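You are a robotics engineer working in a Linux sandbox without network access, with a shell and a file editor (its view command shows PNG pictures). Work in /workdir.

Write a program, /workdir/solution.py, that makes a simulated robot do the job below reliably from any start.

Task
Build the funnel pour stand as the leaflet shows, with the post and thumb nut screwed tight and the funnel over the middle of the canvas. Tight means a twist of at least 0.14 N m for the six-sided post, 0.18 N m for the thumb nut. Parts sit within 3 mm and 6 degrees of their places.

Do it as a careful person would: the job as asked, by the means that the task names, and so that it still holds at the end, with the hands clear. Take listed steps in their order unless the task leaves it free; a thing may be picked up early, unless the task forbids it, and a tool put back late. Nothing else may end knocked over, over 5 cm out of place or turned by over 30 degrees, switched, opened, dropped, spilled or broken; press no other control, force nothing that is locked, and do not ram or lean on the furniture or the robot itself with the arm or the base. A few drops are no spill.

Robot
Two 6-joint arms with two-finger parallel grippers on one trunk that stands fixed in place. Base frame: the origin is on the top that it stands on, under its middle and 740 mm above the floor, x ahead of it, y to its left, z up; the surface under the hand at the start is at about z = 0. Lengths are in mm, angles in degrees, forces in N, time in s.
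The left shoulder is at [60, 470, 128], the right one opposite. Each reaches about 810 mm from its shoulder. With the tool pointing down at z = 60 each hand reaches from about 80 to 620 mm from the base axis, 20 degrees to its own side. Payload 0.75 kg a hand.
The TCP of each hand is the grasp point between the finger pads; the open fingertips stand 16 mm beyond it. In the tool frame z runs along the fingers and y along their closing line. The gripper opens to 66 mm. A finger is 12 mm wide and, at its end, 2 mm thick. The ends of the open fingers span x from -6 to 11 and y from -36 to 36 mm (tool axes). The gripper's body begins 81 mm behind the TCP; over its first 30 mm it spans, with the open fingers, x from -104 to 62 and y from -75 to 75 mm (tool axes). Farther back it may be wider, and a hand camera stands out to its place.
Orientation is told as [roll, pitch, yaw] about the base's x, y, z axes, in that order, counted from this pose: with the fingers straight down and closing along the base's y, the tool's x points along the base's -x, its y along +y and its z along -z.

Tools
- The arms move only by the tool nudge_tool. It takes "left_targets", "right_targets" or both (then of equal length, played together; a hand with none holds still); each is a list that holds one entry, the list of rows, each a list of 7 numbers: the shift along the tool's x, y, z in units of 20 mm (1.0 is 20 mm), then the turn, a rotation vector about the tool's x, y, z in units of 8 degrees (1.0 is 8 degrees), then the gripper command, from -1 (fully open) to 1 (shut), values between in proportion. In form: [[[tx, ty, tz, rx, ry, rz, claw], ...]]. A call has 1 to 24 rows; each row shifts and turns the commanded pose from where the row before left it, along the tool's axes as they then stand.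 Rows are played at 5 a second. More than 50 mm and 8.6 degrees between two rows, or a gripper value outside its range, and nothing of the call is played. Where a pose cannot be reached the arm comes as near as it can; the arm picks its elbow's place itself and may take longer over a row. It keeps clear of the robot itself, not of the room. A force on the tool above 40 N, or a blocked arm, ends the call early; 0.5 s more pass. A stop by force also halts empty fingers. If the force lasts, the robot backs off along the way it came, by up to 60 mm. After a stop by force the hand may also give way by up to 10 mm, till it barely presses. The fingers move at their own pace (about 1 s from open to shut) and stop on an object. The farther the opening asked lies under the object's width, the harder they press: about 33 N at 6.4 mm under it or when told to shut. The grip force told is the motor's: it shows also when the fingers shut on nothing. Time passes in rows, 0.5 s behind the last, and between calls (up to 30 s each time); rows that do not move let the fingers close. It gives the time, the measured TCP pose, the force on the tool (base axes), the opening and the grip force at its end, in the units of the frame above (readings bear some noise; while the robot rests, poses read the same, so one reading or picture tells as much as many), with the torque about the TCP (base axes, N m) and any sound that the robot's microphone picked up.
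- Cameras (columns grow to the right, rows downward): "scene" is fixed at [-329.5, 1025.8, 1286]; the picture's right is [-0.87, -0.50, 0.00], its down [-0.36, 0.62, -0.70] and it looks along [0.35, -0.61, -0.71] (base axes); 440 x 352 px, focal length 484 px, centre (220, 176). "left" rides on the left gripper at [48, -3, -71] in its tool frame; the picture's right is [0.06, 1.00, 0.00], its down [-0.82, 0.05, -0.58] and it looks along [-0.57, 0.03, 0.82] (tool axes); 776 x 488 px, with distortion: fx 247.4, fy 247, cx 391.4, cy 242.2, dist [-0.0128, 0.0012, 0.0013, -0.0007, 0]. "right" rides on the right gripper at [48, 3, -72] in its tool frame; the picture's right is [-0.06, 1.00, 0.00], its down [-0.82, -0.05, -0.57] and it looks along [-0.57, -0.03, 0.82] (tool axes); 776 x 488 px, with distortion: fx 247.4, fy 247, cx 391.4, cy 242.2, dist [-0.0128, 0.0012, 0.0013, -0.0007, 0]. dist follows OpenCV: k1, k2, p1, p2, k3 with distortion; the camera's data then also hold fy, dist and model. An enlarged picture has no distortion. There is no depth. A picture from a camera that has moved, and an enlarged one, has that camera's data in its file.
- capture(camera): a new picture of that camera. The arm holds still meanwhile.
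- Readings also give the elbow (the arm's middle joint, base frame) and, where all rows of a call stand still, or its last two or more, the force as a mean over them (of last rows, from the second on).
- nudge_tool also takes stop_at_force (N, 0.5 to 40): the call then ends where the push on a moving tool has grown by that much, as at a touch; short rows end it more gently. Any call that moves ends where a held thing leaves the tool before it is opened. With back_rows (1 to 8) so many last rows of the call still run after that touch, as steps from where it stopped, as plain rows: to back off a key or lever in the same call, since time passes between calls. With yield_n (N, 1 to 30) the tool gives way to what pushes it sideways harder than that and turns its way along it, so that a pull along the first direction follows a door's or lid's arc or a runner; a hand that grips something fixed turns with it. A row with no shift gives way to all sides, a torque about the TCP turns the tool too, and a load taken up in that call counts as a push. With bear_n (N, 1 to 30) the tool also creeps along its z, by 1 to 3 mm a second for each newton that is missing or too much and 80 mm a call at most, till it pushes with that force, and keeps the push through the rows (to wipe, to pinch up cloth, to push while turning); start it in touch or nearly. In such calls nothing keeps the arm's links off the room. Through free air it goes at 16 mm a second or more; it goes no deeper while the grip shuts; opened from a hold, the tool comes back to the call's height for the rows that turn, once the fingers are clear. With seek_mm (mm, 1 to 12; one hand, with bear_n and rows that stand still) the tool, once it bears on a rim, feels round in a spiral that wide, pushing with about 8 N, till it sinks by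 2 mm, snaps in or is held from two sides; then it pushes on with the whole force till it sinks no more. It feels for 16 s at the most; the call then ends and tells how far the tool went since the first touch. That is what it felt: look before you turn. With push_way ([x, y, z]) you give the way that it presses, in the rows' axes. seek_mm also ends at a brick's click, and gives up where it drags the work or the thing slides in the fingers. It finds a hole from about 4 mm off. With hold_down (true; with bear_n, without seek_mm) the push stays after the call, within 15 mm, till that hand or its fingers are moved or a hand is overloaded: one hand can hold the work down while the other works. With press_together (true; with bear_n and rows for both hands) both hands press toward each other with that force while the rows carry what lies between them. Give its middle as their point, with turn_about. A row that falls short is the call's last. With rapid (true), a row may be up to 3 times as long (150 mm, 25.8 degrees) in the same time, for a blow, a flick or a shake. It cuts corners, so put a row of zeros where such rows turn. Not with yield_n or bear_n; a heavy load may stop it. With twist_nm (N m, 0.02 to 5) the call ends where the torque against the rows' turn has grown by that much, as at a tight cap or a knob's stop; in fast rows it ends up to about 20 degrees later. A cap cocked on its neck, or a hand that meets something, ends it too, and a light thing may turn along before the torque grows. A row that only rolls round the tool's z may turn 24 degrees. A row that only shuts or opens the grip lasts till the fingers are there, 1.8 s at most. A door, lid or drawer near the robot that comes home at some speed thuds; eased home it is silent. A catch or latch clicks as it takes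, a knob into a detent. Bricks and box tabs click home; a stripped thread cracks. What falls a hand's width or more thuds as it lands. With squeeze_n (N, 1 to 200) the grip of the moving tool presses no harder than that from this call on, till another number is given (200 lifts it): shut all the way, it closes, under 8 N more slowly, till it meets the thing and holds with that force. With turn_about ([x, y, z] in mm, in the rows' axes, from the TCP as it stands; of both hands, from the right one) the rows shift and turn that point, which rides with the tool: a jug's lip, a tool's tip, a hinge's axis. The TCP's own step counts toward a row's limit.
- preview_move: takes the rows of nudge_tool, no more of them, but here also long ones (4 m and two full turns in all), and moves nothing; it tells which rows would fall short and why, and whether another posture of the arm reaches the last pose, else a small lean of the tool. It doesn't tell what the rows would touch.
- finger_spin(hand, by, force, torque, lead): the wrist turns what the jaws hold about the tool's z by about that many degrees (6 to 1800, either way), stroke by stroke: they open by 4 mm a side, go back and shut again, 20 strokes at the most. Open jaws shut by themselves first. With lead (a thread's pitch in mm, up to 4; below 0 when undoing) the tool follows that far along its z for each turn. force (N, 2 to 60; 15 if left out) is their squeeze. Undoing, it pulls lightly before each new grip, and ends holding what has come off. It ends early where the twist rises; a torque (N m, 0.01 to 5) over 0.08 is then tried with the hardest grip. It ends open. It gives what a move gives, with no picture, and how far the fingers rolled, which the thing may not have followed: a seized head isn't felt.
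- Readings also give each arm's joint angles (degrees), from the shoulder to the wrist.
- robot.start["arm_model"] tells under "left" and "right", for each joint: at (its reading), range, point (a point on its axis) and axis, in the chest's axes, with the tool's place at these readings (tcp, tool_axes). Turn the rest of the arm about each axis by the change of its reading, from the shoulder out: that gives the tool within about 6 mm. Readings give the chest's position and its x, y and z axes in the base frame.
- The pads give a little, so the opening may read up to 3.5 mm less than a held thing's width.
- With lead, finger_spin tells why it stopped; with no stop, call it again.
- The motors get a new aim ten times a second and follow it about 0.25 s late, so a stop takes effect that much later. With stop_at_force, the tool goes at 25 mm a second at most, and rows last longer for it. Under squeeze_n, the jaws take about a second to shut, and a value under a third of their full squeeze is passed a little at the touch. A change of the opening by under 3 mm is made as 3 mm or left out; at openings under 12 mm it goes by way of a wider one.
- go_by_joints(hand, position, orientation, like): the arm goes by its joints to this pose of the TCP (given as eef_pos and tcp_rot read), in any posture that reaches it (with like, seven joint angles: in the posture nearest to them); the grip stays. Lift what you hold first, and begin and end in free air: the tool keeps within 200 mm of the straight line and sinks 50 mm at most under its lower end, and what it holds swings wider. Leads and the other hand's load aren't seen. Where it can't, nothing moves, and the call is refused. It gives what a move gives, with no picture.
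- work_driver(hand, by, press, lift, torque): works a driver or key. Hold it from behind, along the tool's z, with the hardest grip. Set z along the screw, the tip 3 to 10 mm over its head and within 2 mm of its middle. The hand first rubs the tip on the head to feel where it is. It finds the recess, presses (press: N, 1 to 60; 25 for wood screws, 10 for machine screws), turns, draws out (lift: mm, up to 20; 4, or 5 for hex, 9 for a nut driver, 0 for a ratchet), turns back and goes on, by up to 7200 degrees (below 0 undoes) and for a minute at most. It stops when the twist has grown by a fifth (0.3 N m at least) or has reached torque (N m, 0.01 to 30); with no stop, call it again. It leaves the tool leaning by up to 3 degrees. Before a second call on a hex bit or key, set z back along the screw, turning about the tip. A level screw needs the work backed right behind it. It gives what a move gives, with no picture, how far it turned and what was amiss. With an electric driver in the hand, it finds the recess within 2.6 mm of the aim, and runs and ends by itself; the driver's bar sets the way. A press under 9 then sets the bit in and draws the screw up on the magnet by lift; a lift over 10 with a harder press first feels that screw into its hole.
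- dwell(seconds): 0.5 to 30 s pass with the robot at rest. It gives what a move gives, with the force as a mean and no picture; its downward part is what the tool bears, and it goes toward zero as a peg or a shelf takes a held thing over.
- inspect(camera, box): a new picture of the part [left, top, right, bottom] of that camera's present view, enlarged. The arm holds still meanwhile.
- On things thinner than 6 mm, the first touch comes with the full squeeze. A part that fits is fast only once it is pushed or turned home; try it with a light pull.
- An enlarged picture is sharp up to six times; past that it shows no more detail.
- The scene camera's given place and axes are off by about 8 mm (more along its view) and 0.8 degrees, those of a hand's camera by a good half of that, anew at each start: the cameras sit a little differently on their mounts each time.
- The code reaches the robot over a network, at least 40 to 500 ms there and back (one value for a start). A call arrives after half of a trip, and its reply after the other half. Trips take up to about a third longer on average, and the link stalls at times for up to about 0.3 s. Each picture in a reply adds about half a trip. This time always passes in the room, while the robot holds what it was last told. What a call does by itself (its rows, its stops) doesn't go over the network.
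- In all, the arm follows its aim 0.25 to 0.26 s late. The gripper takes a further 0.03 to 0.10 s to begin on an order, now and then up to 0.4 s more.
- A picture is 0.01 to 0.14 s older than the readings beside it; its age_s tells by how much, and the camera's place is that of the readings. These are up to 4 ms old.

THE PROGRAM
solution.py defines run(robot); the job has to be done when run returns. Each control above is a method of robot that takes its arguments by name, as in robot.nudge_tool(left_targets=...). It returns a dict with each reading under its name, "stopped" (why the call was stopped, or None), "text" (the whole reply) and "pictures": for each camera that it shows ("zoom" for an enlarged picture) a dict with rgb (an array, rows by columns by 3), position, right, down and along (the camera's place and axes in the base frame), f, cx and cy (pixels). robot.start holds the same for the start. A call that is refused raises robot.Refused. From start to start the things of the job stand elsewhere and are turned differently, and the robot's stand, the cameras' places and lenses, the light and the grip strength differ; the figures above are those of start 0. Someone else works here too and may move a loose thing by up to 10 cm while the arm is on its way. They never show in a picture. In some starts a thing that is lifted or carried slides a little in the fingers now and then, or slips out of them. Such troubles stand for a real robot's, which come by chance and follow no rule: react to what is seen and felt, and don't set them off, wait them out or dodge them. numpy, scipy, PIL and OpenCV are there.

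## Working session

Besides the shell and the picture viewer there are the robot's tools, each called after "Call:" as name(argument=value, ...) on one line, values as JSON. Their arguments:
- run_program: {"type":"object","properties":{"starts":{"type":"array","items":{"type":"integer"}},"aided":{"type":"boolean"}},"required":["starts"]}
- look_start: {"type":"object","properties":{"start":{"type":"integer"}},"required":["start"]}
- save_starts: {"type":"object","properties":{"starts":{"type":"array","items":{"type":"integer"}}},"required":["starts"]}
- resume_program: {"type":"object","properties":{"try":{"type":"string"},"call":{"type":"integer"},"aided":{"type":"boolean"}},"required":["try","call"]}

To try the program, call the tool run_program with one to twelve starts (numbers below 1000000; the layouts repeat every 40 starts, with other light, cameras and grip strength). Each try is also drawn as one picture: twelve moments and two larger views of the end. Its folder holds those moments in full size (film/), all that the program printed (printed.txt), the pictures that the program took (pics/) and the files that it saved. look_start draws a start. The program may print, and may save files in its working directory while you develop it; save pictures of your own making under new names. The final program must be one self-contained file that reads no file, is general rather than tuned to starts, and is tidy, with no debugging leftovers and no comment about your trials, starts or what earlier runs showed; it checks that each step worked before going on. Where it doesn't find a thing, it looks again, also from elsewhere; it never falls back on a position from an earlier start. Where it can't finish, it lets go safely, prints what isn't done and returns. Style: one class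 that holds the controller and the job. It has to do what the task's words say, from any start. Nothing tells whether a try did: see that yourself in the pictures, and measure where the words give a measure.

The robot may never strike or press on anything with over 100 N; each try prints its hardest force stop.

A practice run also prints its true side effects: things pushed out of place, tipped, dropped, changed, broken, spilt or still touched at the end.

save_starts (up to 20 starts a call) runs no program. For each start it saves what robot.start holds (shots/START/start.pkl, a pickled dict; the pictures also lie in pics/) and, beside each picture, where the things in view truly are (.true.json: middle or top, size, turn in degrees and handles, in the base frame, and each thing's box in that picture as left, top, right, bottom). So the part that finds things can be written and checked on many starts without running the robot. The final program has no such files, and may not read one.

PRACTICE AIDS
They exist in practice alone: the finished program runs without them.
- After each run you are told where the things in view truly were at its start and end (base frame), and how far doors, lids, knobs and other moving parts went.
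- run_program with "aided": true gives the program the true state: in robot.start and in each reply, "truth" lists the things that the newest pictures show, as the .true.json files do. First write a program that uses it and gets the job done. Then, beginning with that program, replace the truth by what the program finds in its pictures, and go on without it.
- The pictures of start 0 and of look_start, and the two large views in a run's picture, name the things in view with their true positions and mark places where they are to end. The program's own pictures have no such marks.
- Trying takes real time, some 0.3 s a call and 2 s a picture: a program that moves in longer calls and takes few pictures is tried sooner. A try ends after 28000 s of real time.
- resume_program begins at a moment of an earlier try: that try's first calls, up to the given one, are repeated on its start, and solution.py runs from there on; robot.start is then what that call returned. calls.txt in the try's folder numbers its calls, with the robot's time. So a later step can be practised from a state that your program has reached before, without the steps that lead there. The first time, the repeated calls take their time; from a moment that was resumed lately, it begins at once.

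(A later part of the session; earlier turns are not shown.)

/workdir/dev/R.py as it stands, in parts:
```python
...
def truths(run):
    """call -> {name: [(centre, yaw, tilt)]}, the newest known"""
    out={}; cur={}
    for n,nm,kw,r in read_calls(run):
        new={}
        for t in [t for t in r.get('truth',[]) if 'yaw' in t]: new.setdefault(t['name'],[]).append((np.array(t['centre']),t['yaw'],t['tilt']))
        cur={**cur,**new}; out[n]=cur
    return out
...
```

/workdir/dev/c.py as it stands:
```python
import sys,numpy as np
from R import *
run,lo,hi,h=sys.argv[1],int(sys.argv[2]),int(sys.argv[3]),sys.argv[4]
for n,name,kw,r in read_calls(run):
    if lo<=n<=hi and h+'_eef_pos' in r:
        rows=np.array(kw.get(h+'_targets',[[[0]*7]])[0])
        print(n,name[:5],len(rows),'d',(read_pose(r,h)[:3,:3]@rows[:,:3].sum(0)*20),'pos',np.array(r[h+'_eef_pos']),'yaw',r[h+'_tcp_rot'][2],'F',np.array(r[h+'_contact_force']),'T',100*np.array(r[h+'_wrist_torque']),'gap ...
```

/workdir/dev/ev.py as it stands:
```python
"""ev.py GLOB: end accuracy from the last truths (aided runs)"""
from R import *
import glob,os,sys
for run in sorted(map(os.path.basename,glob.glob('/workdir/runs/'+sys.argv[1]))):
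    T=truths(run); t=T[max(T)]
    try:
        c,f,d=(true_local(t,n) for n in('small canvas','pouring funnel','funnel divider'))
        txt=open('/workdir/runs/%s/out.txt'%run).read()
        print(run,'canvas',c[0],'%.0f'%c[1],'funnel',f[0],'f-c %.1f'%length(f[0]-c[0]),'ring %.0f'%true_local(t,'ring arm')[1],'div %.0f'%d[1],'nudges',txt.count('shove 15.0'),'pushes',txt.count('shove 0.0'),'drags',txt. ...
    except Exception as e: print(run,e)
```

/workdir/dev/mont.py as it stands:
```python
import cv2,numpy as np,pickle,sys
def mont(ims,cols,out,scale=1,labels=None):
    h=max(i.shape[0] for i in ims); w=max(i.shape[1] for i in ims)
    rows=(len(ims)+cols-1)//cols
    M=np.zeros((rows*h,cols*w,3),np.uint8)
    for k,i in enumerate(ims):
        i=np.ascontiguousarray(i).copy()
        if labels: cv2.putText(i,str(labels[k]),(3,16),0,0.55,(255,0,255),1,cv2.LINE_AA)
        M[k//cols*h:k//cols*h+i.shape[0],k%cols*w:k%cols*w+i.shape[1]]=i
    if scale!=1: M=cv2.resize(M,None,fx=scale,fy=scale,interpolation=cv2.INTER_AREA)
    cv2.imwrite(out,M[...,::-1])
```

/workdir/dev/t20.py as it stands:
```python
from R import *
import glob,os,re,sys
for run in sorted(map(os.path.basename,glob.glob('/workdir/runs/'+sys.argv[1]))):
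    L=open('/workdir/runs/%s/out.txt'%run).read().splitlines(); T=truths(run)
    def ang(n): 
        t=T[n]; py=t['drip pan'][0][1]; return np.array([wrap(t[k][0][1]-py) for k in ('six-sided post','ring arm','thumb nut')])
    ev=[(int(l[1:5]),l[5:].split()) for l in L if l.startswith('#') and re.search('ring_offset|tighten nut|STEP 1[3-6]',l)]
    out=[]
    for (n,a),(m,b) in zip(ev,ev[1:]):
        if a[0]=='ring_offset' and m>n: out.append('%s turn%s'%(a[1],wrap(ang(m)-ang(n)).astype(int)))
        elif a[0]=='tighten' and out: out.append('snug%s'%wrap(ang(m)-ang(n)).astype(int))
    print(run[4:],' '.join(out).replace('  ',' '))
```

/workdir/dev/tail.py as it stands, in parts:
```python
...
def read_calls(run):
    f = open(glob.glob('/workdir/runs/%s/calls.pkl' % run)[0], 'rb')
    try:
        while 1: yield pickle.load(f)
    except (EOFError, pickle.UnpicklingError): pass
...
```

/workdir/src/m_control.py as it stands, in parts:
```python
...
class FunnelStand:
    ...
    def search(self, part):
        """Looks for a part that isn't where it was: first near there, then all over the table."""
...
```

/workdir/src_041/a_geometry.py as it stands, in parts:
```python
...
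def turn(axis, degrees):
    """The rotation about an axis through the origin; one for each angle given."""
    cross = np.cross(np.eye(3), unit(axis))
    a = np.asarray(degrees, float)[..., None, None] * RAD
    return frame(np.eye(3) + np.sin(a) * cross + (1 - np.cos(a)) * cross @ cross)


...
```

Call:
run_program(starts=[81,82,104,105,118,119], aided=true)

```text
start 81: the program ran to its end; ended at 1559 s after 908 calls; force stops 0; side effects: none; picture: runs/042_start81/film.png
truly, at the start (base frame, mm): drip pan middle [355.0, 10.0, 11.0], turned -90.0 degrees; canvas riser middle [461.0, 334.0, 21.0], turned -79.0 degrees; canvas riser middle [411.0, 187.0, 21.0], turned 75.0 degrees; canvas riser middle [259.0, 136.0, 12.0], turned -10.0 degrees; canvas riser middle [320.0, 158.0, 19.0], turned 10.0 degrees; small canvas middle [325.0, 275.0, 49.0], turned -90.0 degrees; spacer sleeve middle [458.0, -122.0, 17.0], turned -40.0 degrees; ring arm middle [335.0, -300.0, 16.0], turned -90.0 degrees; pouring funnel middle [484.0, -233.0, 43.0], turned -1.0 degrees; funnel divider middle [379.0, -182.0, 28.0], turned 137.0 degrees; six-sided post middle [455.0, -335.0, 82.0], turned 90.0 degrees; thumb nut middle [242.0, -204.0, 14.0], turned 103.0 degrees; riser board middle [365.0, 275.0, 21.0], turned -90.0 degrees; funnel board middle [365.0, -255.0, 31.0], turned -90.0 degrees; funnel stand leaflet middle [648.0, 55.0, 133.0], turned -90.0 degrees; red painting t-shirt middle [306.0, -529.0, 35.0], its own corners (two of the hem, then the upper outer ends) [[247.0, -553.0, 1.0], [297.0, -506.0, 1.0], [412.0, -539.0, 1.0], [331.0, -568.0, 1.0]], the middle of its top edge [322.0, -550.0, 77.0], 17% lying open
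truly, at the end (base frame, mm): drip pan middle [195.0, -13.0, 11.0], turned -98.0 degrees; canvas riser middle [125.0, -64.0, 23.0], turned -13.0 degrees; canvas riser middle [197.0, -74.0, 23.0], turned -11.0 degrees; small canvas middle [169.0, -11.0, 46.0], turned 82.0 degrees; spacer sleeve middle [274.0, -25.0, 101.0], turned 104.0 degrees; ring arm middle [214.0, -17.0, 136.0], turned -98.0 degrees; pouring funnel middle [170.0, -11.0, 121.0], turned -113.0 degrees; funnel divider middle [171.0, -11.0, 158.0], turned -99.0 degrees; six-sided post middle [274.0, -25.0, 84.0], turned 37.0 degrees; thumb nut middle [274.0, -25.0, 154.0], turned 158.0 degrees; riser board middle [365.0, 275.0, 21.0], turned -90.0 degrees; red painting t-shirt middle [306.0, -529.0, 35.0], its own corners (two of the hem, then the upper outer ends) [[247.0, -553.0, 1.0], [297.0, -506.0, 1.0], [412.0, -539.0, 1.0], [331.0, -568.0, 1.0]], the middle of its top edge [322.0, -550.0, 77.0], 17% lying open; funnel board middle [364.0, -255.0, 31.0], turned -90.0 degrees; yellow towel middle [335.0, 536.0, 22.0], its own corners [[279.0, 581.0, 1.0], [241.0, 496.0, 28.0], [267.0, 469.0, 1.0], [474.0, 474.0, 3.0]], 28% lying open
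The stand is built.

start 82: the program ran to its end; ended at 1909 s after 994 calls; force stops 0; side effects: none; picture: runs/042_start82/film.png
truly, at the start (base frame, mm): drip pan middle [305.0, 10.0, 11.0], turned -90.0 degrees; canvas riser middle [233.0, 168.0, 21.0], turned -152.0 degrees; canvas riser middle [331.0, 141.0, 12.0], turned 0.0 degrees; canvas riser middle [392.0, 276.0, 21.0], turned 80.0 degrees; canvas riser middle [342.0, 226.0, 21.0], turned 100.0 degrees; small canvas middle [275.0, 275.0, 49.0], turned -90.0 degrees; spacer sleeve middle [435.0, -288.0, 31.0], turned -31.0 degrees; ring arm middle [285.0, -300.0, 16.0], turned -90.0 degrees; pouring funnel middle [431.0, -154.0, 43.0], turned -74.0 degrees; funnel divider middle [330.0, -164.0, 28.0], turned -59.0 degrees; six-sided post middle [405.0, -335.0, 82.0], turned 90.0 degrees; thumb nut middle [211.0, -240.0, 14.0], turned 13.0 degrees; funnel board middle [315.0, -255.0, 31.0], turned -90.0 degrees; riser board middle [315.0, 275.0, 21.0], turned -90.0 degrees; funnel stand leaflet middle [588.0, 4.0, 133.0], turned -88.0 degrees; red painting t-shirt middle [256.0, -529.0, 35.0], its own corners (two of the hem, then the upper outer ends) [[196.0, -553.0, 1.0], [247.0, -506.0, 1.0], [362.0, -540.0, 1.0], [280.0, -568.0, 1.0]], the middle of its top edge [272.0, -550.0, 77.0], 17% lying open
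truly, at the end (base frame, mm): drip pan middle [191.0, -18.0, 11.0], turned -96.0 degrees; canvas riser middle [137.0, 48.0, 23.0], turned 48.0 degrees; canvas riser middle [209.0, 41.0, 23.0], turned -134.0 degrees; canvas riser middle [196.0, -80.0, 23.0], turned 67.0 degrees; canvas riser middle [125.0, -72.0, 23.0], turned -139.0 degrees; small canvas middle [167.0, -16.0, 46.0], turned 84.0 degrees; spacer sleeve middle [271.0, -26.0, 101.0], turned -133.0 degrees; ring arm middle [211.0, -20.0, 136.0], turned -97.0 degrees; pouring funnel middle [167.0, -16.0, 121.0], turned -88.0 degrees; funnel divider middle [168.0, -16.0, 158.0], turned -7.0 degrees; six-sided post middle [271.0, -27.0, 84.0], turned 159.0 degrees; thumb nut middle [271.0, -27.0, 154.0], turned -40.0 degrees; riser board middle [315.0, 275.0, 21.0], turned -90.0 degrees; red painting t-shirt middle [256.0, -529.0, 35.0], its own corners (two of the hem, then the upper outer ends) [[196.0, -553.0, 1.0], [247.0, -506.0, 1.0], [362.0, -540.0, 1.0], [280.0, -568.0, 1.0]], the middle of its top edge [272.0, -550.0, 77.0], 17% lying open; funnel board middle [314.0, -255.0, 31.0], turned -90.0 degrees; yellow towel middle [285.0, 536.0, 22.0], its own corners [[229.0, 580.0, 1.0], [191.0, 496.0, 28.0], [217.0, 469.0, 1.0], [425.0, 474.0, 3.0]], 28% lying open
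Setback: the divider has moved
The stand is built.

start 104: the program ran to its end; ended at 549 s after 291 calls; force stops 0; side effects: none; picture: runs/042_start104/film.png
truly, at the start (base frame, mm): drip pan middle [241.0, 55.0, 11.0], turned -106.0 degrees; canvas riser middle [446.0, 461.0, 12.0], turned -164.0 degrees; canvas riser middle [405.0, 295.0, 21.0], turned -20.0 degrees; canvas riser middle [460.0, 252.0, 21.0], turned 57.0 degrees; canvas riser middle [357.0, 232.0, 21.0], turned -46.0 degrees; small canvas middle [325.0, 325.0, 49.0], turned -90.0 degrees; spacer sleeve middle [515.0, -107.0, 14.0], turned -64.0 degrees; ring arm middle [335.0, -250.0, 16.0], turned -90.0 degrees; pouring funnel middle [498.0, -203.0, 37.0], turned -48.0 degrees; funnel divider middle [355.0, -145.0, 28.0], turned 110.0 degrees; six-sided post middle [455.0, -285.0, 82.0], turned 90.0 degrees; thumb nut middle [275.0, -130.0, 14.0], turned 90.0 degrees; riser board middle [365.0, 325.0, 21.0], turned -90.0 degrees; funnel board middle [365.0, -205.0, 31.0], turned -90.0 degrees; funnel stand leaflet middle [635.0, 60.0, 133.0], turned -90.0 degrees; red painting t-shirt middle [306.0, -479.0, 35.0], its own corners (two of the hem, then the upper outer ends) [[246.0, -503.0, 1.0], [297.0, -456.0, 1.0], [412.0, -490.0, 1.0], [330.0, -518.0, 1.0]], the middle of its top edge [322.0, -500.0, 77.0], 17% lying open
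truly, at the end (base frame, mm): drip pan middle [181.0, 23.0, 11.0], turned -87.0 degrees; canvas riser middle [190.0, 355.0, 12.0], turned -64.0 degrees; canvas riser middle [405.0, 295.0, 21.0], turned -20.0 degrees; canvas riser middle [189.0, 83.0, 23.0], turned -8.0 degrees; canvas riser middle [357.0, 232.0, 21.0], turned -45.0 degrees; small canvas middle [325.0, 325.0, 49.0], turned -90.0 degrees; spacer sleeve middle [515.0, -107.0, 14.0], turned -64.0 degrees; ring arm middle [335.0, -250.0, 16.0], turned -90.0 degrees; pouring funnel middle [498.0, -203.0, 37.0], turned -48.0 degrees; six-sided post middle [455.0, -285.0, 82.0], turned 90.0 degrees; thumb nut middle [275.0, -130.0, 14.0], turned 90.0 degrees; red painting t-shirt middle [306.0, -479.0, 35.0], its own corners (two of the hem, then the upper outer ends) [[246.0, -503.0, 1.0], [297.0, -456.0, 1.0], [412.0, -490.0, 1.0], [330.0, -518.0, 1.0]], the middle of its top edge [322.0, -500.0, 77.0], 17% lying open; funnel board middle [365.0, -205.0, 31.0], turned -90.0 degrees; riser board middle [365.0, 325.0, 21.0], turned -90.0 degrees
Setback: something is in the left hand's way
Setback: something is in the left hand's way
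Setback: something is in the left hand's way
Setback: something is in the left hand's way
Setback: something is in the left hand's way
halted in step 4

start 105: the program ran to its end; ended at 2090 s after 1009 calls; force stops 0; side effects: none; picture: runs/042_start105/film.png
truly, at the start (base frame, mm): drip pan middle [360.0, 2.0, 11.0], turned -91.0 degrees; canvas riser middle [448.0, 304.0, 21.0], turned 75.0 degrees; canvas riser middle [352.0, 157.0, 12.0], turned -169.0 degrees; canvas riser middle [464.0, 350.0, 21.0], turned 1.0 degrees; canvas riser middle [427.0, 248.0, 21.0], turned 42.0 degrees; small canvas middle [331.0, 296.0, 49.0], turned -96.0 degrees; spacer sleeve middle [458.0, -285.0, 31.0], turned 90.0 degrees; ring arm middle [337.0, -305.0, 16.0], turned -90.0 degrees; pouring funnel middle [443.0, -200.0, 49.0], turned 90.0 degrees; funnel divider middle [359.0, -159.0, 28.0], turned -100.0 degrees; six-sided post middle [457.0, -340.0, 82.0], turned 90.0 degrees; thumb nut middle [195.0, -186.0, 8.0], turned -62.0 degrees; funnel board middle [368.0, -260.0, 31.0], turned -90.0 degrees; riser board middle [371.0, 291.0, 21.0], turned -96.0 degrees; funnel stand leaflet middle [630.0, 27.0, 133.0], turned -93.0 degrees; red painting t-shirt middle [306.0, -529.0, 35.0], its own corners (two of the hem, then the upper outer ends) [[246.0, -553.0, 1.0], [297.0, -506.0, 1.0], [412.0, -540.0, 1.0], [330.0, -568.0, 1.0]], the middle of its top edge [322.0, -550.0, 77.0], 17% lying open
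truly, at the end (base frame, mm): drip pan middle [191.0, -15.0, 11.0], turned -94.0 degrees; canvas riser middle [198.0, -75.0, 23.0], turned -104.0 degrees; canvas riser middle [127.0, -71.0, 23.0], turned 59.0 degrees; canvas riser middle [134.0, 49.0, 23.0], turned -25.0 degrees; canvas riser middle [206.0, 44.0, 23.0], turned -49.0 degrees; small canvas middle [168.0, -14.0, 46.0], turned 86.0 degrees; spacer sleeve middle [271.0, -21.0, 101.0], turned 12.0 degrees; ring arm middle [211.0, -16.0, 136.0], turned -94.0 degrees; pouring funnel middle [167.0, -13.0, 121.0], turned 23.0 degrees; funnel divider middle [168.0, -13.0, 159.0], turned -4.0 degrees; six-sided post middle [271.0, -20.0, 84.0], turned 27.0 degrees; thumb nut middle [271.0, -20.0, 154.0], turned 161.0 degrees; riser board middle [371.0, 291.0, 21.0], turned -96.0 degrees; red painting t-shirt middle [306.0, -529.0, 35.0], its own corners (two of the hem, then the upper outer ends) [[246.0, -553.0, 1.0], [297.0, -506.0, 1.0], [412.0, -540.0, 1.0], [330.0, -568.0, 1.0]], the middle of its top edge [322.0, -550.0, 77.0], 17% lying open; funnel board middle [364.0, -262.0, 31.0], turned -91.0 degrees; yellow towel middle [335.0, 536.0, 22.0], its own corners [[279.0, 580.0, 1.0], [241.0, 496.0, 28.0], [267.0, 469.0, 1.0], [475.0, 474.0, 3.0]], 28% lying open
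Setback: the riser can't be grasped
Setback: the riser can't be grasped
Setback: the riser can't be grasped
Setback: there is no room for the hand
Setback: there is no room for the hand
The stand is built.

start 118: the program ran to its end; ended at 1761 s after 942 calls; force stops 0; side effects: none; picture: runs/042_start118/film.png
truly, at the start (base frame, mm): drip pan middle [267.0, 4.0, 11.0], turned 90.0 degrees; canvas riser middle [408.0, 414.0, 12.0], turned -156.0 degrees; canvas riser middle [399.0, 283.0, 21.0], turned 130.0 degrees; canvas riser middle [380.0, 215.0, 21.0], turned -35.0 degrees; canvas riser middle [271.0, 178.0, 21.0], turned -68.0 degrees; small canvas middle [293.0, 280.0, 49.0], turned -90.0 degrees; spacer sleeve middle [472.0, -257.0, 9.0], turned -90.0 degrees; ring arm middle [275.0, -330.0, 16.0], turned -172.0 degrees; pouring funnel middle [437.0, -156.0, 43.0], turned 89.0 degrees; funnel divider middle [297.0, -176.0, 28.0], turned -10.0 degrees; six-sided post middle [405.0, -335.0, 82.0], turned 90.0 degrees; thumb nut middle [145.0, -222.0, 8.0], turned -137.0 degrees; funnel board middle [315.0, -255.0, 31.0], turned -90.0 degrees; riser board middle [333.0, 279.0, 21.0], turned -90.0 degrees; funnel stand leaflet middle [584.0, -38.0, 133.0], turned -90.0 degrees; red painting t-shirt middle [256.0, -529.0, 35.0], its own corners (two of the hem, then the upper outer ends) [[197.0, -553.0, 1.0], [247.0, -506.0, 1.0], [362.0, -539.0, 1.0], [281.0, -568.0, 1.0]], the middle of its top edge [272.0, -550.0, 77.0], 17% lying open
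truly, at the end (base frame, mm): drip pan middle [275.0, 13.0, 11.0], turned 99.0 degrees; canvas riser middle [254.0, 70.0, 23.0], turned -149.0 degrees; canvas riser middle [273.0, -48.0, 23.0], turned -32.0 degrees; canvas riser middle [345.0, -38.0, 23.0], turned 86.0 degrees; small canvas middle [300.0, 16.0, 46.0], turned 99.0 degrees; spacer sleeve middle [196.0, 0.0, 101.0], turned 75.0 degrees; ring arm middle [255.0, 10.0, 136.0], turned 99.0 degrees; pouring funnel middle [299.0, 16.0, 121.0], turned -115.0 degrees; funnel divider middle [298.0, 16.0, 158.0], turned 99.0 degrees; six-sided post middle [196.0, 0.0, 84.0], turned 54.0 degrees; thumb nut middle [196.0, 0.0, 154.0], turned 65.0 degrees; riser board middle [333.0, 279.0, 21.0], turned -90.0 degrees; red painting t-shirt middle [256.0, -529.0, 35.0], its own corners (two of the hem, then the upper outer ends) [[197.0, -553.0, 1.0], [247.0, -506.0, 1.0], [362.0, -539.0, 1.0], [281.0, -568.0, 1.0]], the middle of its top edge [272.0, -550.0, 77.0], 17% lying open; funnel board middle [314.0, -255.0, 31.0], turned -90.0 degrees; yellow towel middle [285.0, 536.0, 22.0], its own corners [[229.0, 581.0, 1.0], [191.0, 496.0, 28.0], [217.0, 469.0, 1.0], [424.0, 474.0, 3.0]], 28% lying open
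The stand is built.

start 119: the program ran to its end; ended at 1792 s after 976 calls; force stops 0; side effects: none; picture: runs/042_start119/film.png
truly, at the start (base frame, mm): drip pan middle [305.0, 10.0, 11.0], turned -90.0 degrees; canvas riser middle [352.0, 229.0, 21.0], turned -71.0 degrees; canvas riser middle [393.0, 322.0, 21.0], turned 126.0 degrees; canvas riser middle [358.0, 174.0, 21.0], turned 178.0 degrees; canvas riser middle [211.0, 177.0, 21.0], turned 51.0 degrees; small canvas middle [275.0, 275.0, 49.0], turned -90.0 degrees; spacer sleeve middle [416.0, -262.0, 31.0], turned 179.0 degrees; ring arm middle [285.0, -300.0, 16.0], turned -90.0 degrees; pouring funnel middle [439.0, -111.0, 20.0], turned 169.0 degrees; funnel divider middle [288.0, -225.0, 28.0], turned -119.0 degrees; six-sided post middle [405.0, -335.0, 82.0], turned 90.0 degrees; thumb nut middle [183.0, -232.0, 11.0], turned -86.0 degrees; funnel board middle [315.0, -255.0, 31.0], turned -90.0 degrees; funnel stand leaflet middle [585.0, 10.0, 133.0], turned -90.0 degrees; riser board middle [315.0, 275.0, 21.0], turned -90.0 degrees; red painting t-shirt middle [256.0, -529.0, 35.0], its own corners (two of the hem, then the upper outer ends) [[196.0, -553.0, 1.0], [247.0, -506.0, 1.0], [362.0, -540.0, 1.0], [280.0, -568.0, 1.0]], the middle of its top edge [272.0, -550.0, 77.0], 17% lying open
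truly, at the end (base frame, mm): drip pan middle [201.0, -16.0, 11.0], turned -97.0 degrees; canvas riser middle [134.0, -69.0, 23.0], turned 25.0 degrees; canvas riser middle [205.0, -78.0, 23.0], turned -90.0 degrees; small canvas middle [177.0, -14.0, 46.0], turned 83.0 degrees; spacer sleeve middle [281.0, -25.0, 101.0], turned -31.0 degrees; ring arm middle [221.0, -19.0, 136.0], turned -97.0 degrees; pouring funnel middle [177.0, -15.0, 121.0], turned -33.0 degrees; funnel divider middle [177.0, -14.0, 159.0], turned -7.0 degrees; six-sided post middle [281.0, -26.0, 84.0], turned -155.0 degrees; thumb nut middle [281.0, -26.0, 154.0], turned -115.0 degrees; riser board middle [315.0, 275.0, 21.0], turned -90.0 degrees; red painting t-shirt middle [256.0, -529.0, 35.0], its own corners (two of the hem, then the upper outer ends) [[196.0, -553.0, 1.0], [247.0, -506.0, 1.0], [362.0, -540.0, 1.0], [280.0, -568.0, 1.0]], the middle of its top edge [272.0, -550.0, 77.0], 17% lying open; funnel board middle [315.0, -255.0, 31.0], turned -90.0 degrees; yellow towel middle [285.0, 536.0, 22.0], its own corners [[229.0, 580.0, 1.0], [191.0, 496.0, 28.0], [217.0, 469.0, 1.0], [425.0, 474.0, 3.0]], 28% lying open
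The stand is built.
```

```bash
cd /workdir/dev; sed -n '/STEP 3/,$p' ../runs/042_start104/out.txt | cut -c1-175 | head -70
```

```text
#107  STEP 3
#107  install riser
#115    find riser [458.2 257.6   6.3] t0 h85 0.81/0.83 
#115    on_seat False [-152.7  281.1    0.1] 
#115    plan_move left 0.0 pick [458.2 257.6  30.3] lean 0>-5 place [188.5  85.8  31.5] lean 0>-133  
#120    confirm [458.4 258.4   6.2] t0 h69 0.89 
#125    take_hold riser in tool [-0.9  0.1 21.9] h105 F[ 3.4 -1.9  7.8] gap 22.8 
#126    insert left riser
#130      measure_grip in tool [-1.   0.5 22. ] axis [   0.3    0.3 -100. ] h107 0.80 
#130      track_pan True [181.8  24.7   0.7] t0 h-86 0.63/0.74 
#142      feel_down True foot [-0.2  0.7  6.8] 
#143      lower True miss [ 0.6 -0.   0.4] F[ 0.7 -0.5 15.2] gap 22.8 
#154    track_pan True [182.   24.8   0.4] t0 h-86 0.57/0.76 
#154    find riser [189.4  85.2   9. ] t0 h3 0.77/-0.06 
#154    on_seat True [0.4 0.6 0.6] 
#154  STEP 4
#154  install riser
#162    find riser [447.2 452.5  14.3] t94 h-2 0.77/0.62 
#162    on_seat False [-468.1  283.4    5.3] 
#162    plan_move left 15.0 pick [442.  468.1  20.2] lean 4>108 place [183.6 359.2  20.1] lean 3>-151 REST (21s)
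#166    confirm [446.9 452.5  14.2] t94 h-72 0.78 
#171    take_hold riser in tool [-17.8  -0.9   5.6] h179 F[ 2.3 -0.9  7.3] gap 22.4 
#172    set_down left
#177      measure_grip in tool [-18.6   0.4   6.7] axis [99.4 -0.1 10.7] h-175 0.82 
#189    find riser [200.1 365.5  14.3] t94 h72 0.73/0.79 
#189    on_seat False [-398.6   30.9    5.4] 
#189    plan_move left 5.4 pick [181.1 355.2  18.2] lean 42>28 place [199.6 -29.3  29.5] lean 52>-116  
#194    confirm [200.3 364.1  14.9] t95 h27 0.82 
#196    SETBACK something is in the left hand's way
#196  recover
#203    track_pan True [182.3  24.9   0.1] t0 h-86 0.67/0.85 
#203    place_pan 30.0
#203      plan_pan_place [182.3  24.9   0.1] t0 h-86 
#203  STEP 4
#203  install riser
#211    find riser [200.6 364.9  15.4] t94 h-25 0.76/0.70 
#211    on_seat False [-397.8   30.8    9.1] 
#211    plan_move left 4.7 pick [181.2 354.2  18.9] lean 49>29 place [199.6 -29.6  30.3] lean 45>-116  
#216    confirm [199.8 363.5  15.3] t94 h28 0.82 
#218    SETBACK something is in the left hand's way
#218  recover
#225    track_pan True [181.6  24.9  -0.1] t0 h-86 0.80/0.90 
#225    place_pan 30.0
#225      plan_pan_place [181.6  24.9  -0.1] t0 h-86 
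#225  STEP 4
#225  install riser
#233    find riser [200.5 364.6  14.9] t94 h-24 0.72/0.66 
#233    on_seat False [-397.7   31.3    7.4] 
#233    plan_move left 4.7 pick [181.1 353.8  18.4] lean 49>29 place [198.9 -29.8  29.9] lean 45>-116  
#238    confirm [199.6 364.   15. ] t94 h27 0.83 
#240    SETBACK something is in the left hand's way
#240  recover
#247    track_pan True [181.8  24.6   0.2] t0 h-86 0.79/0.91 
#247    place_pan 30.0
#247      plan_pan_place [181.8  24.6   0.2] t0 h-86 
#247  STEP 4
#247  install riser
#255    find riser [200.4 364.6  15. ] t94 h78 0.76/0.67 
#255    on_seat False [-397.8   31.     7.3] 
#255    plan_move left 4.7 pick [181.  353.8  18.5] lean 49>29 place [199.1 -30.   30.2] lean 45>-116  
#260    confirm [199.7 363.8  15. ] t94 h29 0.82 
#262    SETBACK something is in the left hand's way
#262  recover
#269    track_pan True [181.9  24.8  -0. ] t0 h-86 0.80/0.90 
#269    place_pan 30.0
#269      plan_pan_place [181.9  24.8  -0. ] t0 h-86 
#269  STEP 4
#269  install riser
#277    find riser [200.6 364.7  15. ] t94 h69 0.75/0.66 
#277    on_seat False [-397.8   31.1    7.4] 
```

```bash
cd /workdir/dev; python3 ev.py '042_*'; python3 t20.py '042_*'; grep -n -B7 -A3 "SETBACK" ../runs/042_start105/out.txt | cut -c1-165
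```

```text
042_start104 canvas [-294.   184.6] -3 funnel [242.3 329.7] f-c 555.6 ring -3 div 17 nudges 0 pushes 0 drags 2 snug []
042_start105 canvas [0.6 2. ] 0 funnel [-0.3  0.9] f-c 1.4 ring 0 div 0 nudges 3 pushes 3 drags 2 snug ['0.44', '0.34']
042_start118 canvas [-0.9 -0.2] 0 funnel [-0.8  0.8] f-c 1.0 ring 0 div 0 nudges 0 pushes 4 drags 1 snug ['0.36', '0.36']
042_start119 canvas [0.9 0.9] 0 funnel [1.9 1.1] f-c 1.0 ring 0 div 0 nudges 4 pushes 5 drags 2 snug ['0.42', '0.36']
042_start81 canvas [ 1.6 -1. ] 0 funnel [ 1.5 -0. ] f-c 1.0 ring 0 div -1 nudges 2 pushes 3 drags 2 snug ['0.41', '0.35']
042_start82 canvas [0.5 0.9] 0 funnel [0.5 0.9] f-c 0.0 ring -1 div -1 nudges 5 pushes 2 drags 2 snug ['0.49', '0.40']
start104 
start105 0.70 turn[0 0 8] snug[  0  -3 -145] -1.15 turn[2 3 1] 0.98 turn[-1 -2 -1] -0.96 turn[0 1 1] -0.31 turn[0 0 0]
start118 0.51 turn[ -1  0 -41] snug[  1  -1 -119] -0.89 turn[0 0 0]
start119 -1.64 turn[0 4 0] 3.55 turn[ 0 -3 0] 0.37 turn[ 0 1 -4] snug[ 1 -2 -26] -2.67 turn[1 3 2] 0.91 turn[ 0 -1 0] 0.30 turn[0 0 0]
start81 -0.19 turn[0 2 0] 1.48 turn[ 0  0 176] snug[  0  -1 -121] 1.47 turn[ 0 -1 0] 0.31 turn[0 0 0]
start82 -0.57 turn[0 1 0] 0.18 turn[0 2 0] 3.01 turn[ 0 -1 0] 1.29 turn[ 0 -1 73] snug[  0  -3 -127] -1.66 turn[1 3 2] 1.47 turn[-1 -2 -1] 0.05 turn[0 0 0]
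68-#256    find riser [139.4  42.    8.9] t0 h-122 0.80/-0.06 
69-#256    on_seat True [-0.3 -0.4  0.9] 
70-#256  STEP 6
71-#256  install riser
72-#266    find riser [556.2 248.9  14. ] t94 h86 0.45/0.49 
73-#266    on_seat False [-345.4  406.9    4.8] 
74-#266    plan_move NONE (11s)
75:#266    SETBACK the riser can't be grasped
76-#266  recover
77-#273    track_pan True [197.6 -19.8  -0.8] t0 h-92 0.76/0.91 
78-#273    place_pan 30.0
79-#273      plan_pan_place [197.6 -19.8  -0.8] t0 h-92 
80-#273  STEP 6
81-#273  install riser
82-#283    find riser [556.8 249.   12.9] t94 h68 0.46/0.50 
83-#283    on_seat False [-343.8  408.5    6. ] 
84-#283    plan_move NONE (12s)
85:#283    SETBACK the riser can't be grasped
86-#283  recover
87-#290    track_pan True [197.5 -20.   -0.9] t0 h-92 0.77/0.91 
88-#290    place_pan 30.0
89-#290      plan_pan_place [197.5 -20.   -0.9] t0 h-92 
90-#290  STEP 6
91-#290  install riser
92-#300    find riser [557.4 249.   13.1] t94 h77 0.48/0.50 
93-#300    on_seat False [-343.9  409.2    6.5] 
94-#300    plan_move NONE (11s)
95:#300    SETBACK the riser can't be grasped
96-#300  recover
97-#307    track_pan True [197.5 -19.8  -0.8] t0 h-92 0.77/0.91 
98-#307    place_pan 30.0
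--
264-#971    find divider [169.8  -8.4 136.4] t1 h-3 0.67/0.70 
265-#971    on_seat True [-1.8  0.3 -2.3] 
266-#971  STEP 15
267-#971  install_canvas 1.6
268-#975    track_pan True [193.2 -11.6  -0.4] t0 h-93 0.73/0.93 
269-#975    gauge canvas [1.3 2.8 0.9 0.2] 0.79 
270-#975    shove 0.0
271:#975      SETBACK there is no room for the hand
272-#975  recover
273-#981    track_pan True [193.4 -12.2   0.5] t0 h-93 0.67/0.66 
274-#981    place_pan 30.0
275-#981      plan_pan_place [193.4 -12.2   0.5] t0 h-93 
276-#981  STEP 15
277-#981  install_canvas 1.6
278-#985    track_pan True [193.1 -11.6  -0.4] t0 h-93 0.75/0.92 
279-#985    gauge canvas [1.4 2.8 0.7 0.2] 0.72 
280-#985    shove 0.0
281:#985      SETBACK there is no room for the hand
282-#985  recover
283-#991    track_pan True [193.2 -12.2   0.1] t0 h-93 0.68/0.63 
284-#991    place_pan 30.0
```

```bash
cd /workdir/dev; python3 c.py 042_start104 189 203 left; python3 - <<'E'
from R import *
for n,nm,kw,r in read_calls('042_start104'):
    if n in (190,191,195,196): print(n,nm,[l for l in r['text'].splitlines() if not l.startswith(('right','chest','left_c','left_w','left_f','left_g'))])
E
sed -n '98,125p;284,310p' ../runs/042_start105/out.txt | cut -c1-165; grep -n "gauge canvas" ../runs/042_start105/out.txt
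```

```text
190 nudge 24 d [ 13.5  23.9 -18.8] pos [146.2 336.8  53.6] yaw -87.8 F [-0.7 -8.1 -1.1] T [26. -5. 21.] gap 66.0 
191 nudge 9 d [-1.1  5.3 -9.7] pos [145.9 338.8  51.3] yaw -103.2 F [ 0.2 -8.1 -1.7] T [18.  3. 21.] gap 66.0 
192 dwell 1 d [0. 0. 0.] pos [146.  339.   51.3] yaw -103.2 F [-0.4 -7.7 -1.5] T [13.  3. 17.] gap 66.0 
195 nudge 2 d [0. 0. 0.] pos [145.9 338.8  50.9] yaw -103.3 F [-0.4 -7.9 -2.1] T [ 24. -13.  16.] gap 36.0 
196 nudge 8 d [ 11.1  13.6 -23.2] pos [147.7 341.2  46.3] yaw -111.3 F [-0.3 -2.4  5.7] T [25. -7. 23.] gap 36.0 
197 nudge 2 d [-0. -0.  0.] pos [147.7 341.4  46.2] yaw -111.4 F [-1.3 -1.2  5.3] T [25. -4. 22.] gap 36.0 
198 nudge 2 d [0. 0. 0.] pos [147.7 341.5  46. ] yaw -111.6 F [-1.7 -0.1  4.5] T [ 23. -11.  19.] gap 66.0 
199 nudge 7 d [-27.2 -19.1  36. ] pos [122.4 327.2  78.2] yaw -112.6 F [ 0.9  0.3 -8.1] T [-26.   3. -17.] gap 66.0 
200 nudge 14 d [ 173.2 -139.   210.3] pos [155.   65.5 213.6] yaw -58.0 F [-2.5  8.2 -2.4] T [36.  2. -4.] gap 66.0 
201 dwell 1 d [0. 0. 0.] pos [155.2  65.  213.7] yaw -57.9 F [-2.1  6.  -1.8] T [29.  3. -1.] gap 66.0 
190 nudge_tool ['t: 358.9', 'left_eef_pos: [146.2, 336.8, 53.6]', 'left_tcp_rot: [29.5, 25.2, -87.8]', 'left_joint angles: [92.5, -9.3, 0.0, 147.3, -29.0, 71.9, 14.5]', 'left_elbow: [59.8, 459.1, 434.0]', "left joints allow a turn about the tool's z of: [30.0, -80.0]"]
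191 nudge_tool ['t: 360.1', 'left_eef_pos: [145.9, 338.8, 51.3]', 'left_tcp_rot: [23.4, 31.1, -103.2]', 'left_joint angles: [93.6, -9.7, 0.0, 148.5, -29.9, 71.0, 1.3]', 'left_elbow: [59.0, 462.0, 433.8]', "left hand out of reach, approached as far as the arm can: row 3 (row 3: the arm would meet the robot's body; short by 1.0 mm and 5.0 degrees)", "left joints allow a turn about the tool's z of: [0.0, -90.0]"]
195 nudge_tool ['t: 363.4', 'left_eef_pos: [145.9, 338.8, 50.9]', 'left_tcp_rot: [23.4, 31.0, -103.3]', 'left_mean force: [-0.65, -7.93, -1.9]', 'left_joint angles: [93.6, -9.7, 0.0, 148.6, -29.9, 70.8, 1.3]', 'left_elbow: [59.9, 461.9, 434.1]', "left joints allow a turn about the tool's z of: [170.0, -170.0]"]
196 nudge_tool ['t: 364.6', 'left_eef_pos: [147.7, 341.2, 46.3]', 'left_tcp_rot: [19.6, 33.8, -111.3]', 'left_joint angles: [93.7, -9.2, 0.0, 149.5, -30.7, 69.6, -5.0]', 'left_elbow: [59.0, 459.0, 434.0]', "left hand out of reach, approached as far as the arm can: row 3 (row 3: the arm would meet the robot's body; short by 3.0 mm and 5.0 degrees)", "left joints allow a turn about the tool's z of: [10.0, -150.0]"]
#307    place_pan 30.0
#307      plan_pan_place [197.5 -19.8  -0.8] t0 h-92 
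#307  STEP 6
#307  install riser
#317    find riser [562.8 234.2  32.7] t171 h-178 0.34/0.63 
#317    find riser [564.2 237.4   6.2] t16 h-148 0.33/0.47 
#317    find riser [559.1 218.1  10.8] t90 h-1 0.39/0.57 
#317    search riser
#326      find riser [552.9 234.9   7.8] t21 h7 0.29/0.51 
#326      find riser [353.5 177.1  13.1] t92 h6 0.64/0.56 
#334    find riser [353.7 177.2  13.4] t94 h107 0.75/0.62 
#334    on_seat False [-263.4  208.8    6.2] 
#334    plan_move right 5.3 pick [354.6 150.3  19. ] lean 56>92 place [139.5 -72.3  33.7] lean 38>-138  
#340    confirm [351.7 176.5  14.4] t94 h93 0.77 
#346    take_hold riser in tool [-11.2  -0.6  26.4] h-0 F[ -7.8 -13.    3. ] gap 22.2 
#347    insert right riser
#352      measure_grip in tool [-12.9   0.1  28.2] axis [ 63.7   5.  -76.9] h3 0.87 
#352      track_pan True [197.2 -18.6   0.6] t0 h-92 0.87/0.85 
#365      feel_down True foot [-0.1 -0.1  7.4] 
#366      lower True miss [-0.  -0.1 -1.5] F[-0.1  2.3  7.2] gap 22.2 
#377    track_pan True [197.1 -18.6   0.7] t0 h-93 0.60/0.59 
#377    find riser [133.1 -76.3   9.6] t1 h-143 0.75/0.00 
#377    on_seat True [ 0.8 -0.5  1. ] 
#377  STEP 7
#377  install_canvas
#386    find canvas [331.8 300.4  41.5] t0 h84 0.81/0.82 
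#386    move_canvas canvas
#386      plan_canvas 3.9 pick [327.5 237.4  49.5] lean 90>74 tilt 25 place [172.7  45.8  46.5] lean 90>-103 tilt 25 
#991    place_pan 30.0
#991      plan_pan_place [193.2 -12.2   0.1] t0 h-93 
#991  STEP 15
#991  install_canvas 1.6
#995    track_pan True [193.4 -11.3  -1.3] t0 h-93 0.78/0.95 
#995    gauge canvas [1.  2.2 1.  0.1] 0.76 
#999  track_pan True [193.6 -11.3  -0.8] t0 h-93 0.79/0.95 
#999  gauge ring arm [-0.  -0.5 -0.4 -0.4] | funnel [  -0.1    0.4    2.5 -110.8] 0.64 
#999  ring_offset -0.31 
#999  install divider
#1007   track_pan True [193.5 -11.2  -0.8] t0 h-93 0.75/0.92 
#1007   find divider [170.8  -9.7 137.7] t0 h-3 0.72/0.92 
#1007   on_seat True [ 0.6  0.9 -0.8] 
#1007 STEP 16
#1009 END t=2090 cpu=247 mem=372
130:#417    gauge canvas [-8.2  0.2  0.7 -0.4] 0.85 
134:#435    gauge canvas [ 0.1  0.5  0.7 -0.2] 0.86 
269:#975    gauge canvas [1.3 2.8 0.9 0.2] 0.79 
279:#985    gauge canvas [1.4 2.8 0.7 0.2] 0.72 
289:#995    gauge canvas [1.  2.2 1.  0.1] 0.76 
```

```bash
cd /workdir/dev; cat tr.py; python3 - <<'E'
from R import *
T=truths('042_start105'); last=None
for n in sorted(T):
    t=T[n]
    if n>380 and 'small canvas' in t:
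        p,y=t['drip pan'][0][:2]; c=t['small canvas'][0]
        d=(turn(Z,-y)[:3,:3]@(np.array(c[0])-p))[:2]+[0,25]
        k=(tuple(p[:2]),y,tuple(c[0]),c[1])
        if k!=last: print(n,p[:2],y,c[0],c[1],d)
        last=k
E
```

```text
"""tr.py RUN name lo hi: the true pose of a thing whenever it changes"""
import sys
from R import *
run,name,lo,hi=sys.argv[1],sys.argv[2],int(sys.argv[3]),int(sys.argv[4]); last=None
for n,nm,kw,r in read_calls(run):
    if lo<=n<=hi:
        t=[(t['centre'],t['yaw'],t['tilt']) for t in r.get('truth',[]) if name in t['name']]
        if t and t!=last: print(n,*t); last=t
381 [195. -24.] -93.0 [331. 296.  49.] -96.0 [-326.7  144.1]
393 [195. -24.] -93.0 [331. 296.  50.] -96.0 [-326.7  144.1]
394 [195. -24.] -93.0 [333. 303.  57.] -95.0 [-333.8  145.7]
395 [195. -24.] -93.0 [330. 299.  80.] -95.0 [-329.6  142.9]
396 [195. -24.] -93.0 [339. 265. 211.] -103.0 [-296.1  153.7]
397 [195. -24.] -93.0 [213. 126. 131.] 6.0 [-150.7   35.1]
398 [195. -24.] -93.0 [154.  -8. 245.] 82.0 [-13.8 -16.8]
399 [195. -24.] -93.0 [155.  -8. 253.] 76.0 [-13.9 -15.8]
400 [195. -24.] -93.0 [143. -13. 257.] 68.0 [ -8.3 -27.5]
401 [195. -24.] -93.0 [168. -17. 241.] 86.0 [-5.6 -2.3]
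402 [195. -24.] -93.0 [169. -14.  94.] 87.0 [-8.6 -1.5]
405 [195. -24.] -93.0 [169. -16.  79.] 88.0 [-6.6 -1.4]
406 [195. -24.] -93.0 [170. -20.  83.] 88.0 [-2.7 -0.2]
407 [195. -24.] -93.0 [169. -19.  74.] 88.0 [-3.6 -1.2]
408 [195. -24.] -93.0 [171. -14.  59.] 87.0 [-8.7  0.5]
409 [195. -24.] -93.0 [171. -14.  46.] 87.0 [-8.7  0.5]
425 [195. -24.] -93.0 [171. -18.  46.] 87.0 [-4.7  0.7]
426 [195. -24.] -93.0 [170. -21.  46.] 87.0 [-1.7 -0.1]
427 [195. -24.] -93.0 [170. -22.  46.] 87.0 [-0.7 -0.1]
429 [195. -24.] -93.0 [171. -23.  46.] 87.0 [0.3 1. ]
473 [195. -24.] -93.0 [171. -22.  46.] 87.0 [-0.7  0.9]
496 [195. -24.] -93.0 [171. -23.  46.] 87.0 [0.3 1. ]
829 [191. -15.] -94.0 [168. -14.  46.] 86.0 [0.6 2. ]
```

```bash
cd /workdir/dev; cat > t21.py <<'E'
from R import *
import glob,os,re,sys,collections
H=collections.Counter(); 
for run in sorted(map(os.path.basename,glob.glob('/workdir/runs/03[3589]_*')+glob.glob('/workdir/runs/04[1-9]_*'))):
    out=[]
    for n,nm,kw,r in read_calls(run):
        if nm=='nudge_tool':
            h='left' if 'left_targets' in kw else 'right'; q=r[h+'_joint angles']; H[int(q[3]//5*5)]+=1
            m=re.search(r'out of reach.*?\(row \d+: (.*?); short by ([\d.]+) mm and ([\d.]+)',r['text'])
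            if m: out.append('%d %s %s %s/%s q%s'%(n,h[0],m[1][-22:],m[2],m[3],np.round([q[0],q[1],q[3],q[4],q[5],q[6]]).astype(int)))
    if out: print(run,len(out),' | '.join(out[:3]))
print(sorted(H.items()))
E
python3 t21.py | cut -c1-260; sed -n 1,14p ../runs/042_start105/out.txt | cut -c1-140; python3 c.py 042_start105 822 836 right; python3 c.py 042_start105 822 836 left; ./lg 042_start105 800 860 | cut -c1-140
```

```text
041_start75 1 559 r pose from this posture 0.0/3.0 q[ 67  34  68  -3  80 129]
041_start77 5 321 l  meet the robot's body 5.0/0.0 q[-12   7 152  83  73 108] | 325 l  meet the robot's body 4.0/0.0 q[-11   8 153  84  73 108] | 326 l  meet the robot's body 4.0/0.0 q[-11   8 153  84  73 108]
042_start104 10 191 l  meet the robot's body 1.0/5.0 q[ 94 -10 148 -30  71   1] | 196 l  meet the robot's body 3.0/5.0 q[ 94  -9 150 -31  70  -5] | 213 l  meet the robot's body 25.0/1.0 q[101 -16 146 -31  84 -33]
[(25, 6), (30, 17), (35, 49), (40, 147), (45, 599), (50, 1239), (55, 2256), (60, 3532), (65, 2044), (70, 2477), (75, 1773), (80, 1548), (85, 1200), (90, 1520), (95, 1156), (100, 970), (105, 879), (110, 1479), (115, 363), (120, 394), (125, 318), (130, 235), (13
#0    STEP 1
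#0    survey
#57     find canvas [332.1 300.4  41.6] t0 h84 0.87/0.68 
#57     find funnel [ 447.8 -196.1   12.9] t1 h-1 0.62/0.84 (4s)
#57     find ring arm [ 402.3 -301.5    5.5] t1 h180 0.67/0.82 
#57     find divider [ 363.2 -154.9    6.9] t1 h-99 0.68/0.64 
#57     find nut [ 199.6 -183.6    1.3] t2 h140 0.63/0.75 
#57     find sleeve [ 462.9 -281.2    6.3] t0 h6 0.76/0.72 
#57     find riser [465.8 355.2   6.1] t1 h30 0.67/0.74 
#57     find riser [450.1 309.3   6.4] t1 h158 0.69/0.68 
#57     find riser [429. 253.   7.] t1 h134 0.67/0.61 
#57     find riser [554.3 217.6  17.3] t95 h-91 0.32/0.56 
#57   = pan [363.5   6.3   0. ] t0 h-91 | board [ 372.1 -256.3    0. ] t0 h0 | board [371.9 296.4   0. ] t0 h-6 | leaflet [633.3  33.1   0. 
#57   STEP 2
822 nudge 1 d [0. 0. 0.] pos [ 205.4 -359.7  260.3] yaw 1.0 F [1.9 2.  2.5] T [-12.   3.  -1.] gap 65.9 
823 nudge 1 d [0. 0. 0.] pos [ 205.4 -359.7  260.2] yaw 1.0 F [1.4 2.  0.3] T [-10.   2.   2.] gap 65.9 
824 nudge 1 d [0. 0. 0.] pos [ 205.3 -359.7  260.2] yaw 1.0 F [1.8 1.9 2.3] T [-8.  3.  0.] gap 65.9 
825 nudge 1 d [0. 0. 0.] pos [ 205.3 -359.7  260.2] yaw 1.0 F [1.7 2.8 2.7] T [-12.   1.   3.] gap 65.9 
826 nudge 1 d [0. 0. 0.] pos [ 205.3 -359.8  260.2] yaw 1.0 F [1.1 1.9 1.3] T [-8.  1.  1.] gap 65.9 
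827 nudge 1 d [0. 0. 0.] pos [ 205.3 -359.8  260.1] yaw 1.0 F [1.3 1.  0.6] T [-6.  2. -4.] gap 65.9 
828 nudge 1 d [0. 0. 0.] pos [ 205.3 -359.8  260.1] yaw 1.0 F [1.2 1.1 0.5] T [-9.  5. -2.] gap 65.9 
829 nudge 1 d [0. 0. 0.] pos [ 205.2 -359.8  260.1] yaw 0.9 F [1.4 1.6 1.2] T [-7.  0. -3.] gap 65.9 
830 nudge 1 d [0. 0. 0.] pos [ 205.2 -359.8  260.1] yaw 0.9 F [0.5 1.4 1.2] T [-6.  2. -2.] gap 65.9 
831 nudge 1 d [0. 0. 0.] pos [ 205.2 -359.9  260.2] yaw 0.9 F [0.9 1.5 0.7] T [-6. -3.  1.] gap 65.9 
832 nudge 14 d [-167.5  280.4   17.7] pos [207.8 -47.  278.7] yaw 61.0 F [ -4.  -14.   -8.4] T [-13.  16.   4.] gap 65.9 
833 dwell 1 d [0. 0. 0.] pos [207.8 -46.8 278.9] yaw 61.0 F [ -4.  -13.4  -6.9] T [-5. 13.  0.] gap 65.9 
836 nudge 13 d [-182.7 -267.5   -9.2] pos [ 206.  -358.2  255.7] yaw 0.6 F [4.5 4.9 5. ] T [ -3. -14.   0.] gap 65.9 
822 nudge 2 d [0. 0. 0.] pos [169.8 -21.3 133.5] yaw 178.4 F [-0.9  3.1  1.3] T [ 9. 11.  1.] gap 53.6 
823 nudge 5 d [-0.7 -1.4 24.2] pos [169.4 -20.9 135.6] yaw 178.2 F [  2.8 -10.6 -11. ] T [ 17.   6. -14.] gap 53.6 
824 nudge 5 d [-0.2 -2.7  0.5] pos [169.5 -21.8 135.9] yaw 178.8 F [  1.3  -2.7 -14.2] T [ 16.  23. -24.] gap 53.6 
825 nudge 5 d [-0.5 -0.2 -0.5] pos [169.6 -22.3 136. ] yaw 179.2 F [ -0.4   2.5 -14.5] T [ 15.   2. -26.] gap 53.6 
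826 nudge 5 d [ 0.2 -0.3  0.9] pos [169.6 -22.7 136.6] yaw 179.4 F [ -2.3  12.6 -20. ] T [-38.  -2. -22.] gap 53.6 
827 nudge 2 d [ 0.3  2.4 -5.5] pos [169.6 -22.8 136.5] yaw 179.5 F [  0.6  -4.9 -10.5] T [-1. 13. -1.] gap 53.6 
828 nudge 2 d [0. 0. 0.] pos [170.5 -23.5 136.4] yaw 179.2 F [ -0.1  -1.3 -12.3] T [-56.  10.  -4.] gap 65.5 
829 nudge 7 d [ 0.7 -0.4 31.2] pos [171.9 -21.9 177. ] yaw 179.4 F [-2.8 10.4 -5.7] T [-31. -12.   0.] gap 65.9 
830 nudge 24 d [-271.5   97.2  101.2] pos [220.9 288.9 276.5] yaw -29.8 F [ 5.  -7.1  5.1] T [-19.  -1.  -4.] gap 65.9 
831 nudge 6 d [-40.1  44.2 -13. ] pos [196.9 345.7 261.6] yaw 2.2 F [ 5.4 -4.1  4.7] T [-16.  -1.  -8.] gap 65.9 
832 nudge 1 d [0. 0. 0.] pos [196.7 346.  261.3] yaw 2.2 F [ 3.5 -3.3  4.1] T [-21.   1.  -1.] gap 65.9 
833 dwell 1 d [0. 0. 0.] pos [196.6 346.1 261.2] yaw 2.2 F [ 4.4 -2.3  2.8] T [-13.  -3.  -2.] gap 65.9 
836 nudge 1 d [0. 0. 0.] pos [196.1 346.4 260.9] yaw 2.2 F [ 2.7 -3.3  1.5] T [-11.   2.  -6.] gap 65.9 
#808  find nut [277.3 -24.7 145.7] t1 h46 0.58/0.51 
#808  STEP 12
#812  gauge ring arm [ 0.1 -0.7  1.  -1.8] 0.81 
#812  ring_offset -1.15 
#812  shove 15.0
#826  = left from [173.6 -16.7 135.9] lean 0>-142 by [-0.1 -2.1  0. ] got [-0.2 -1.4  0. ] 
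#835  gauge ring arm [ 0.4 -0.1  1.2  0.6] 0.76 
#835  ring_offset 0.98 
#835  shove 15.0
#844  = left from [168.3 -10.7 137.2] lean 0>74 by [0.2 3.2 0. ] got [0.3 3.3 0. ] 
#853  gauge ring arm [ 0.6  0.2  1.1 -1.2] 0.76 
#853  ring_offset -0.96 
#853  shove 15.0
```

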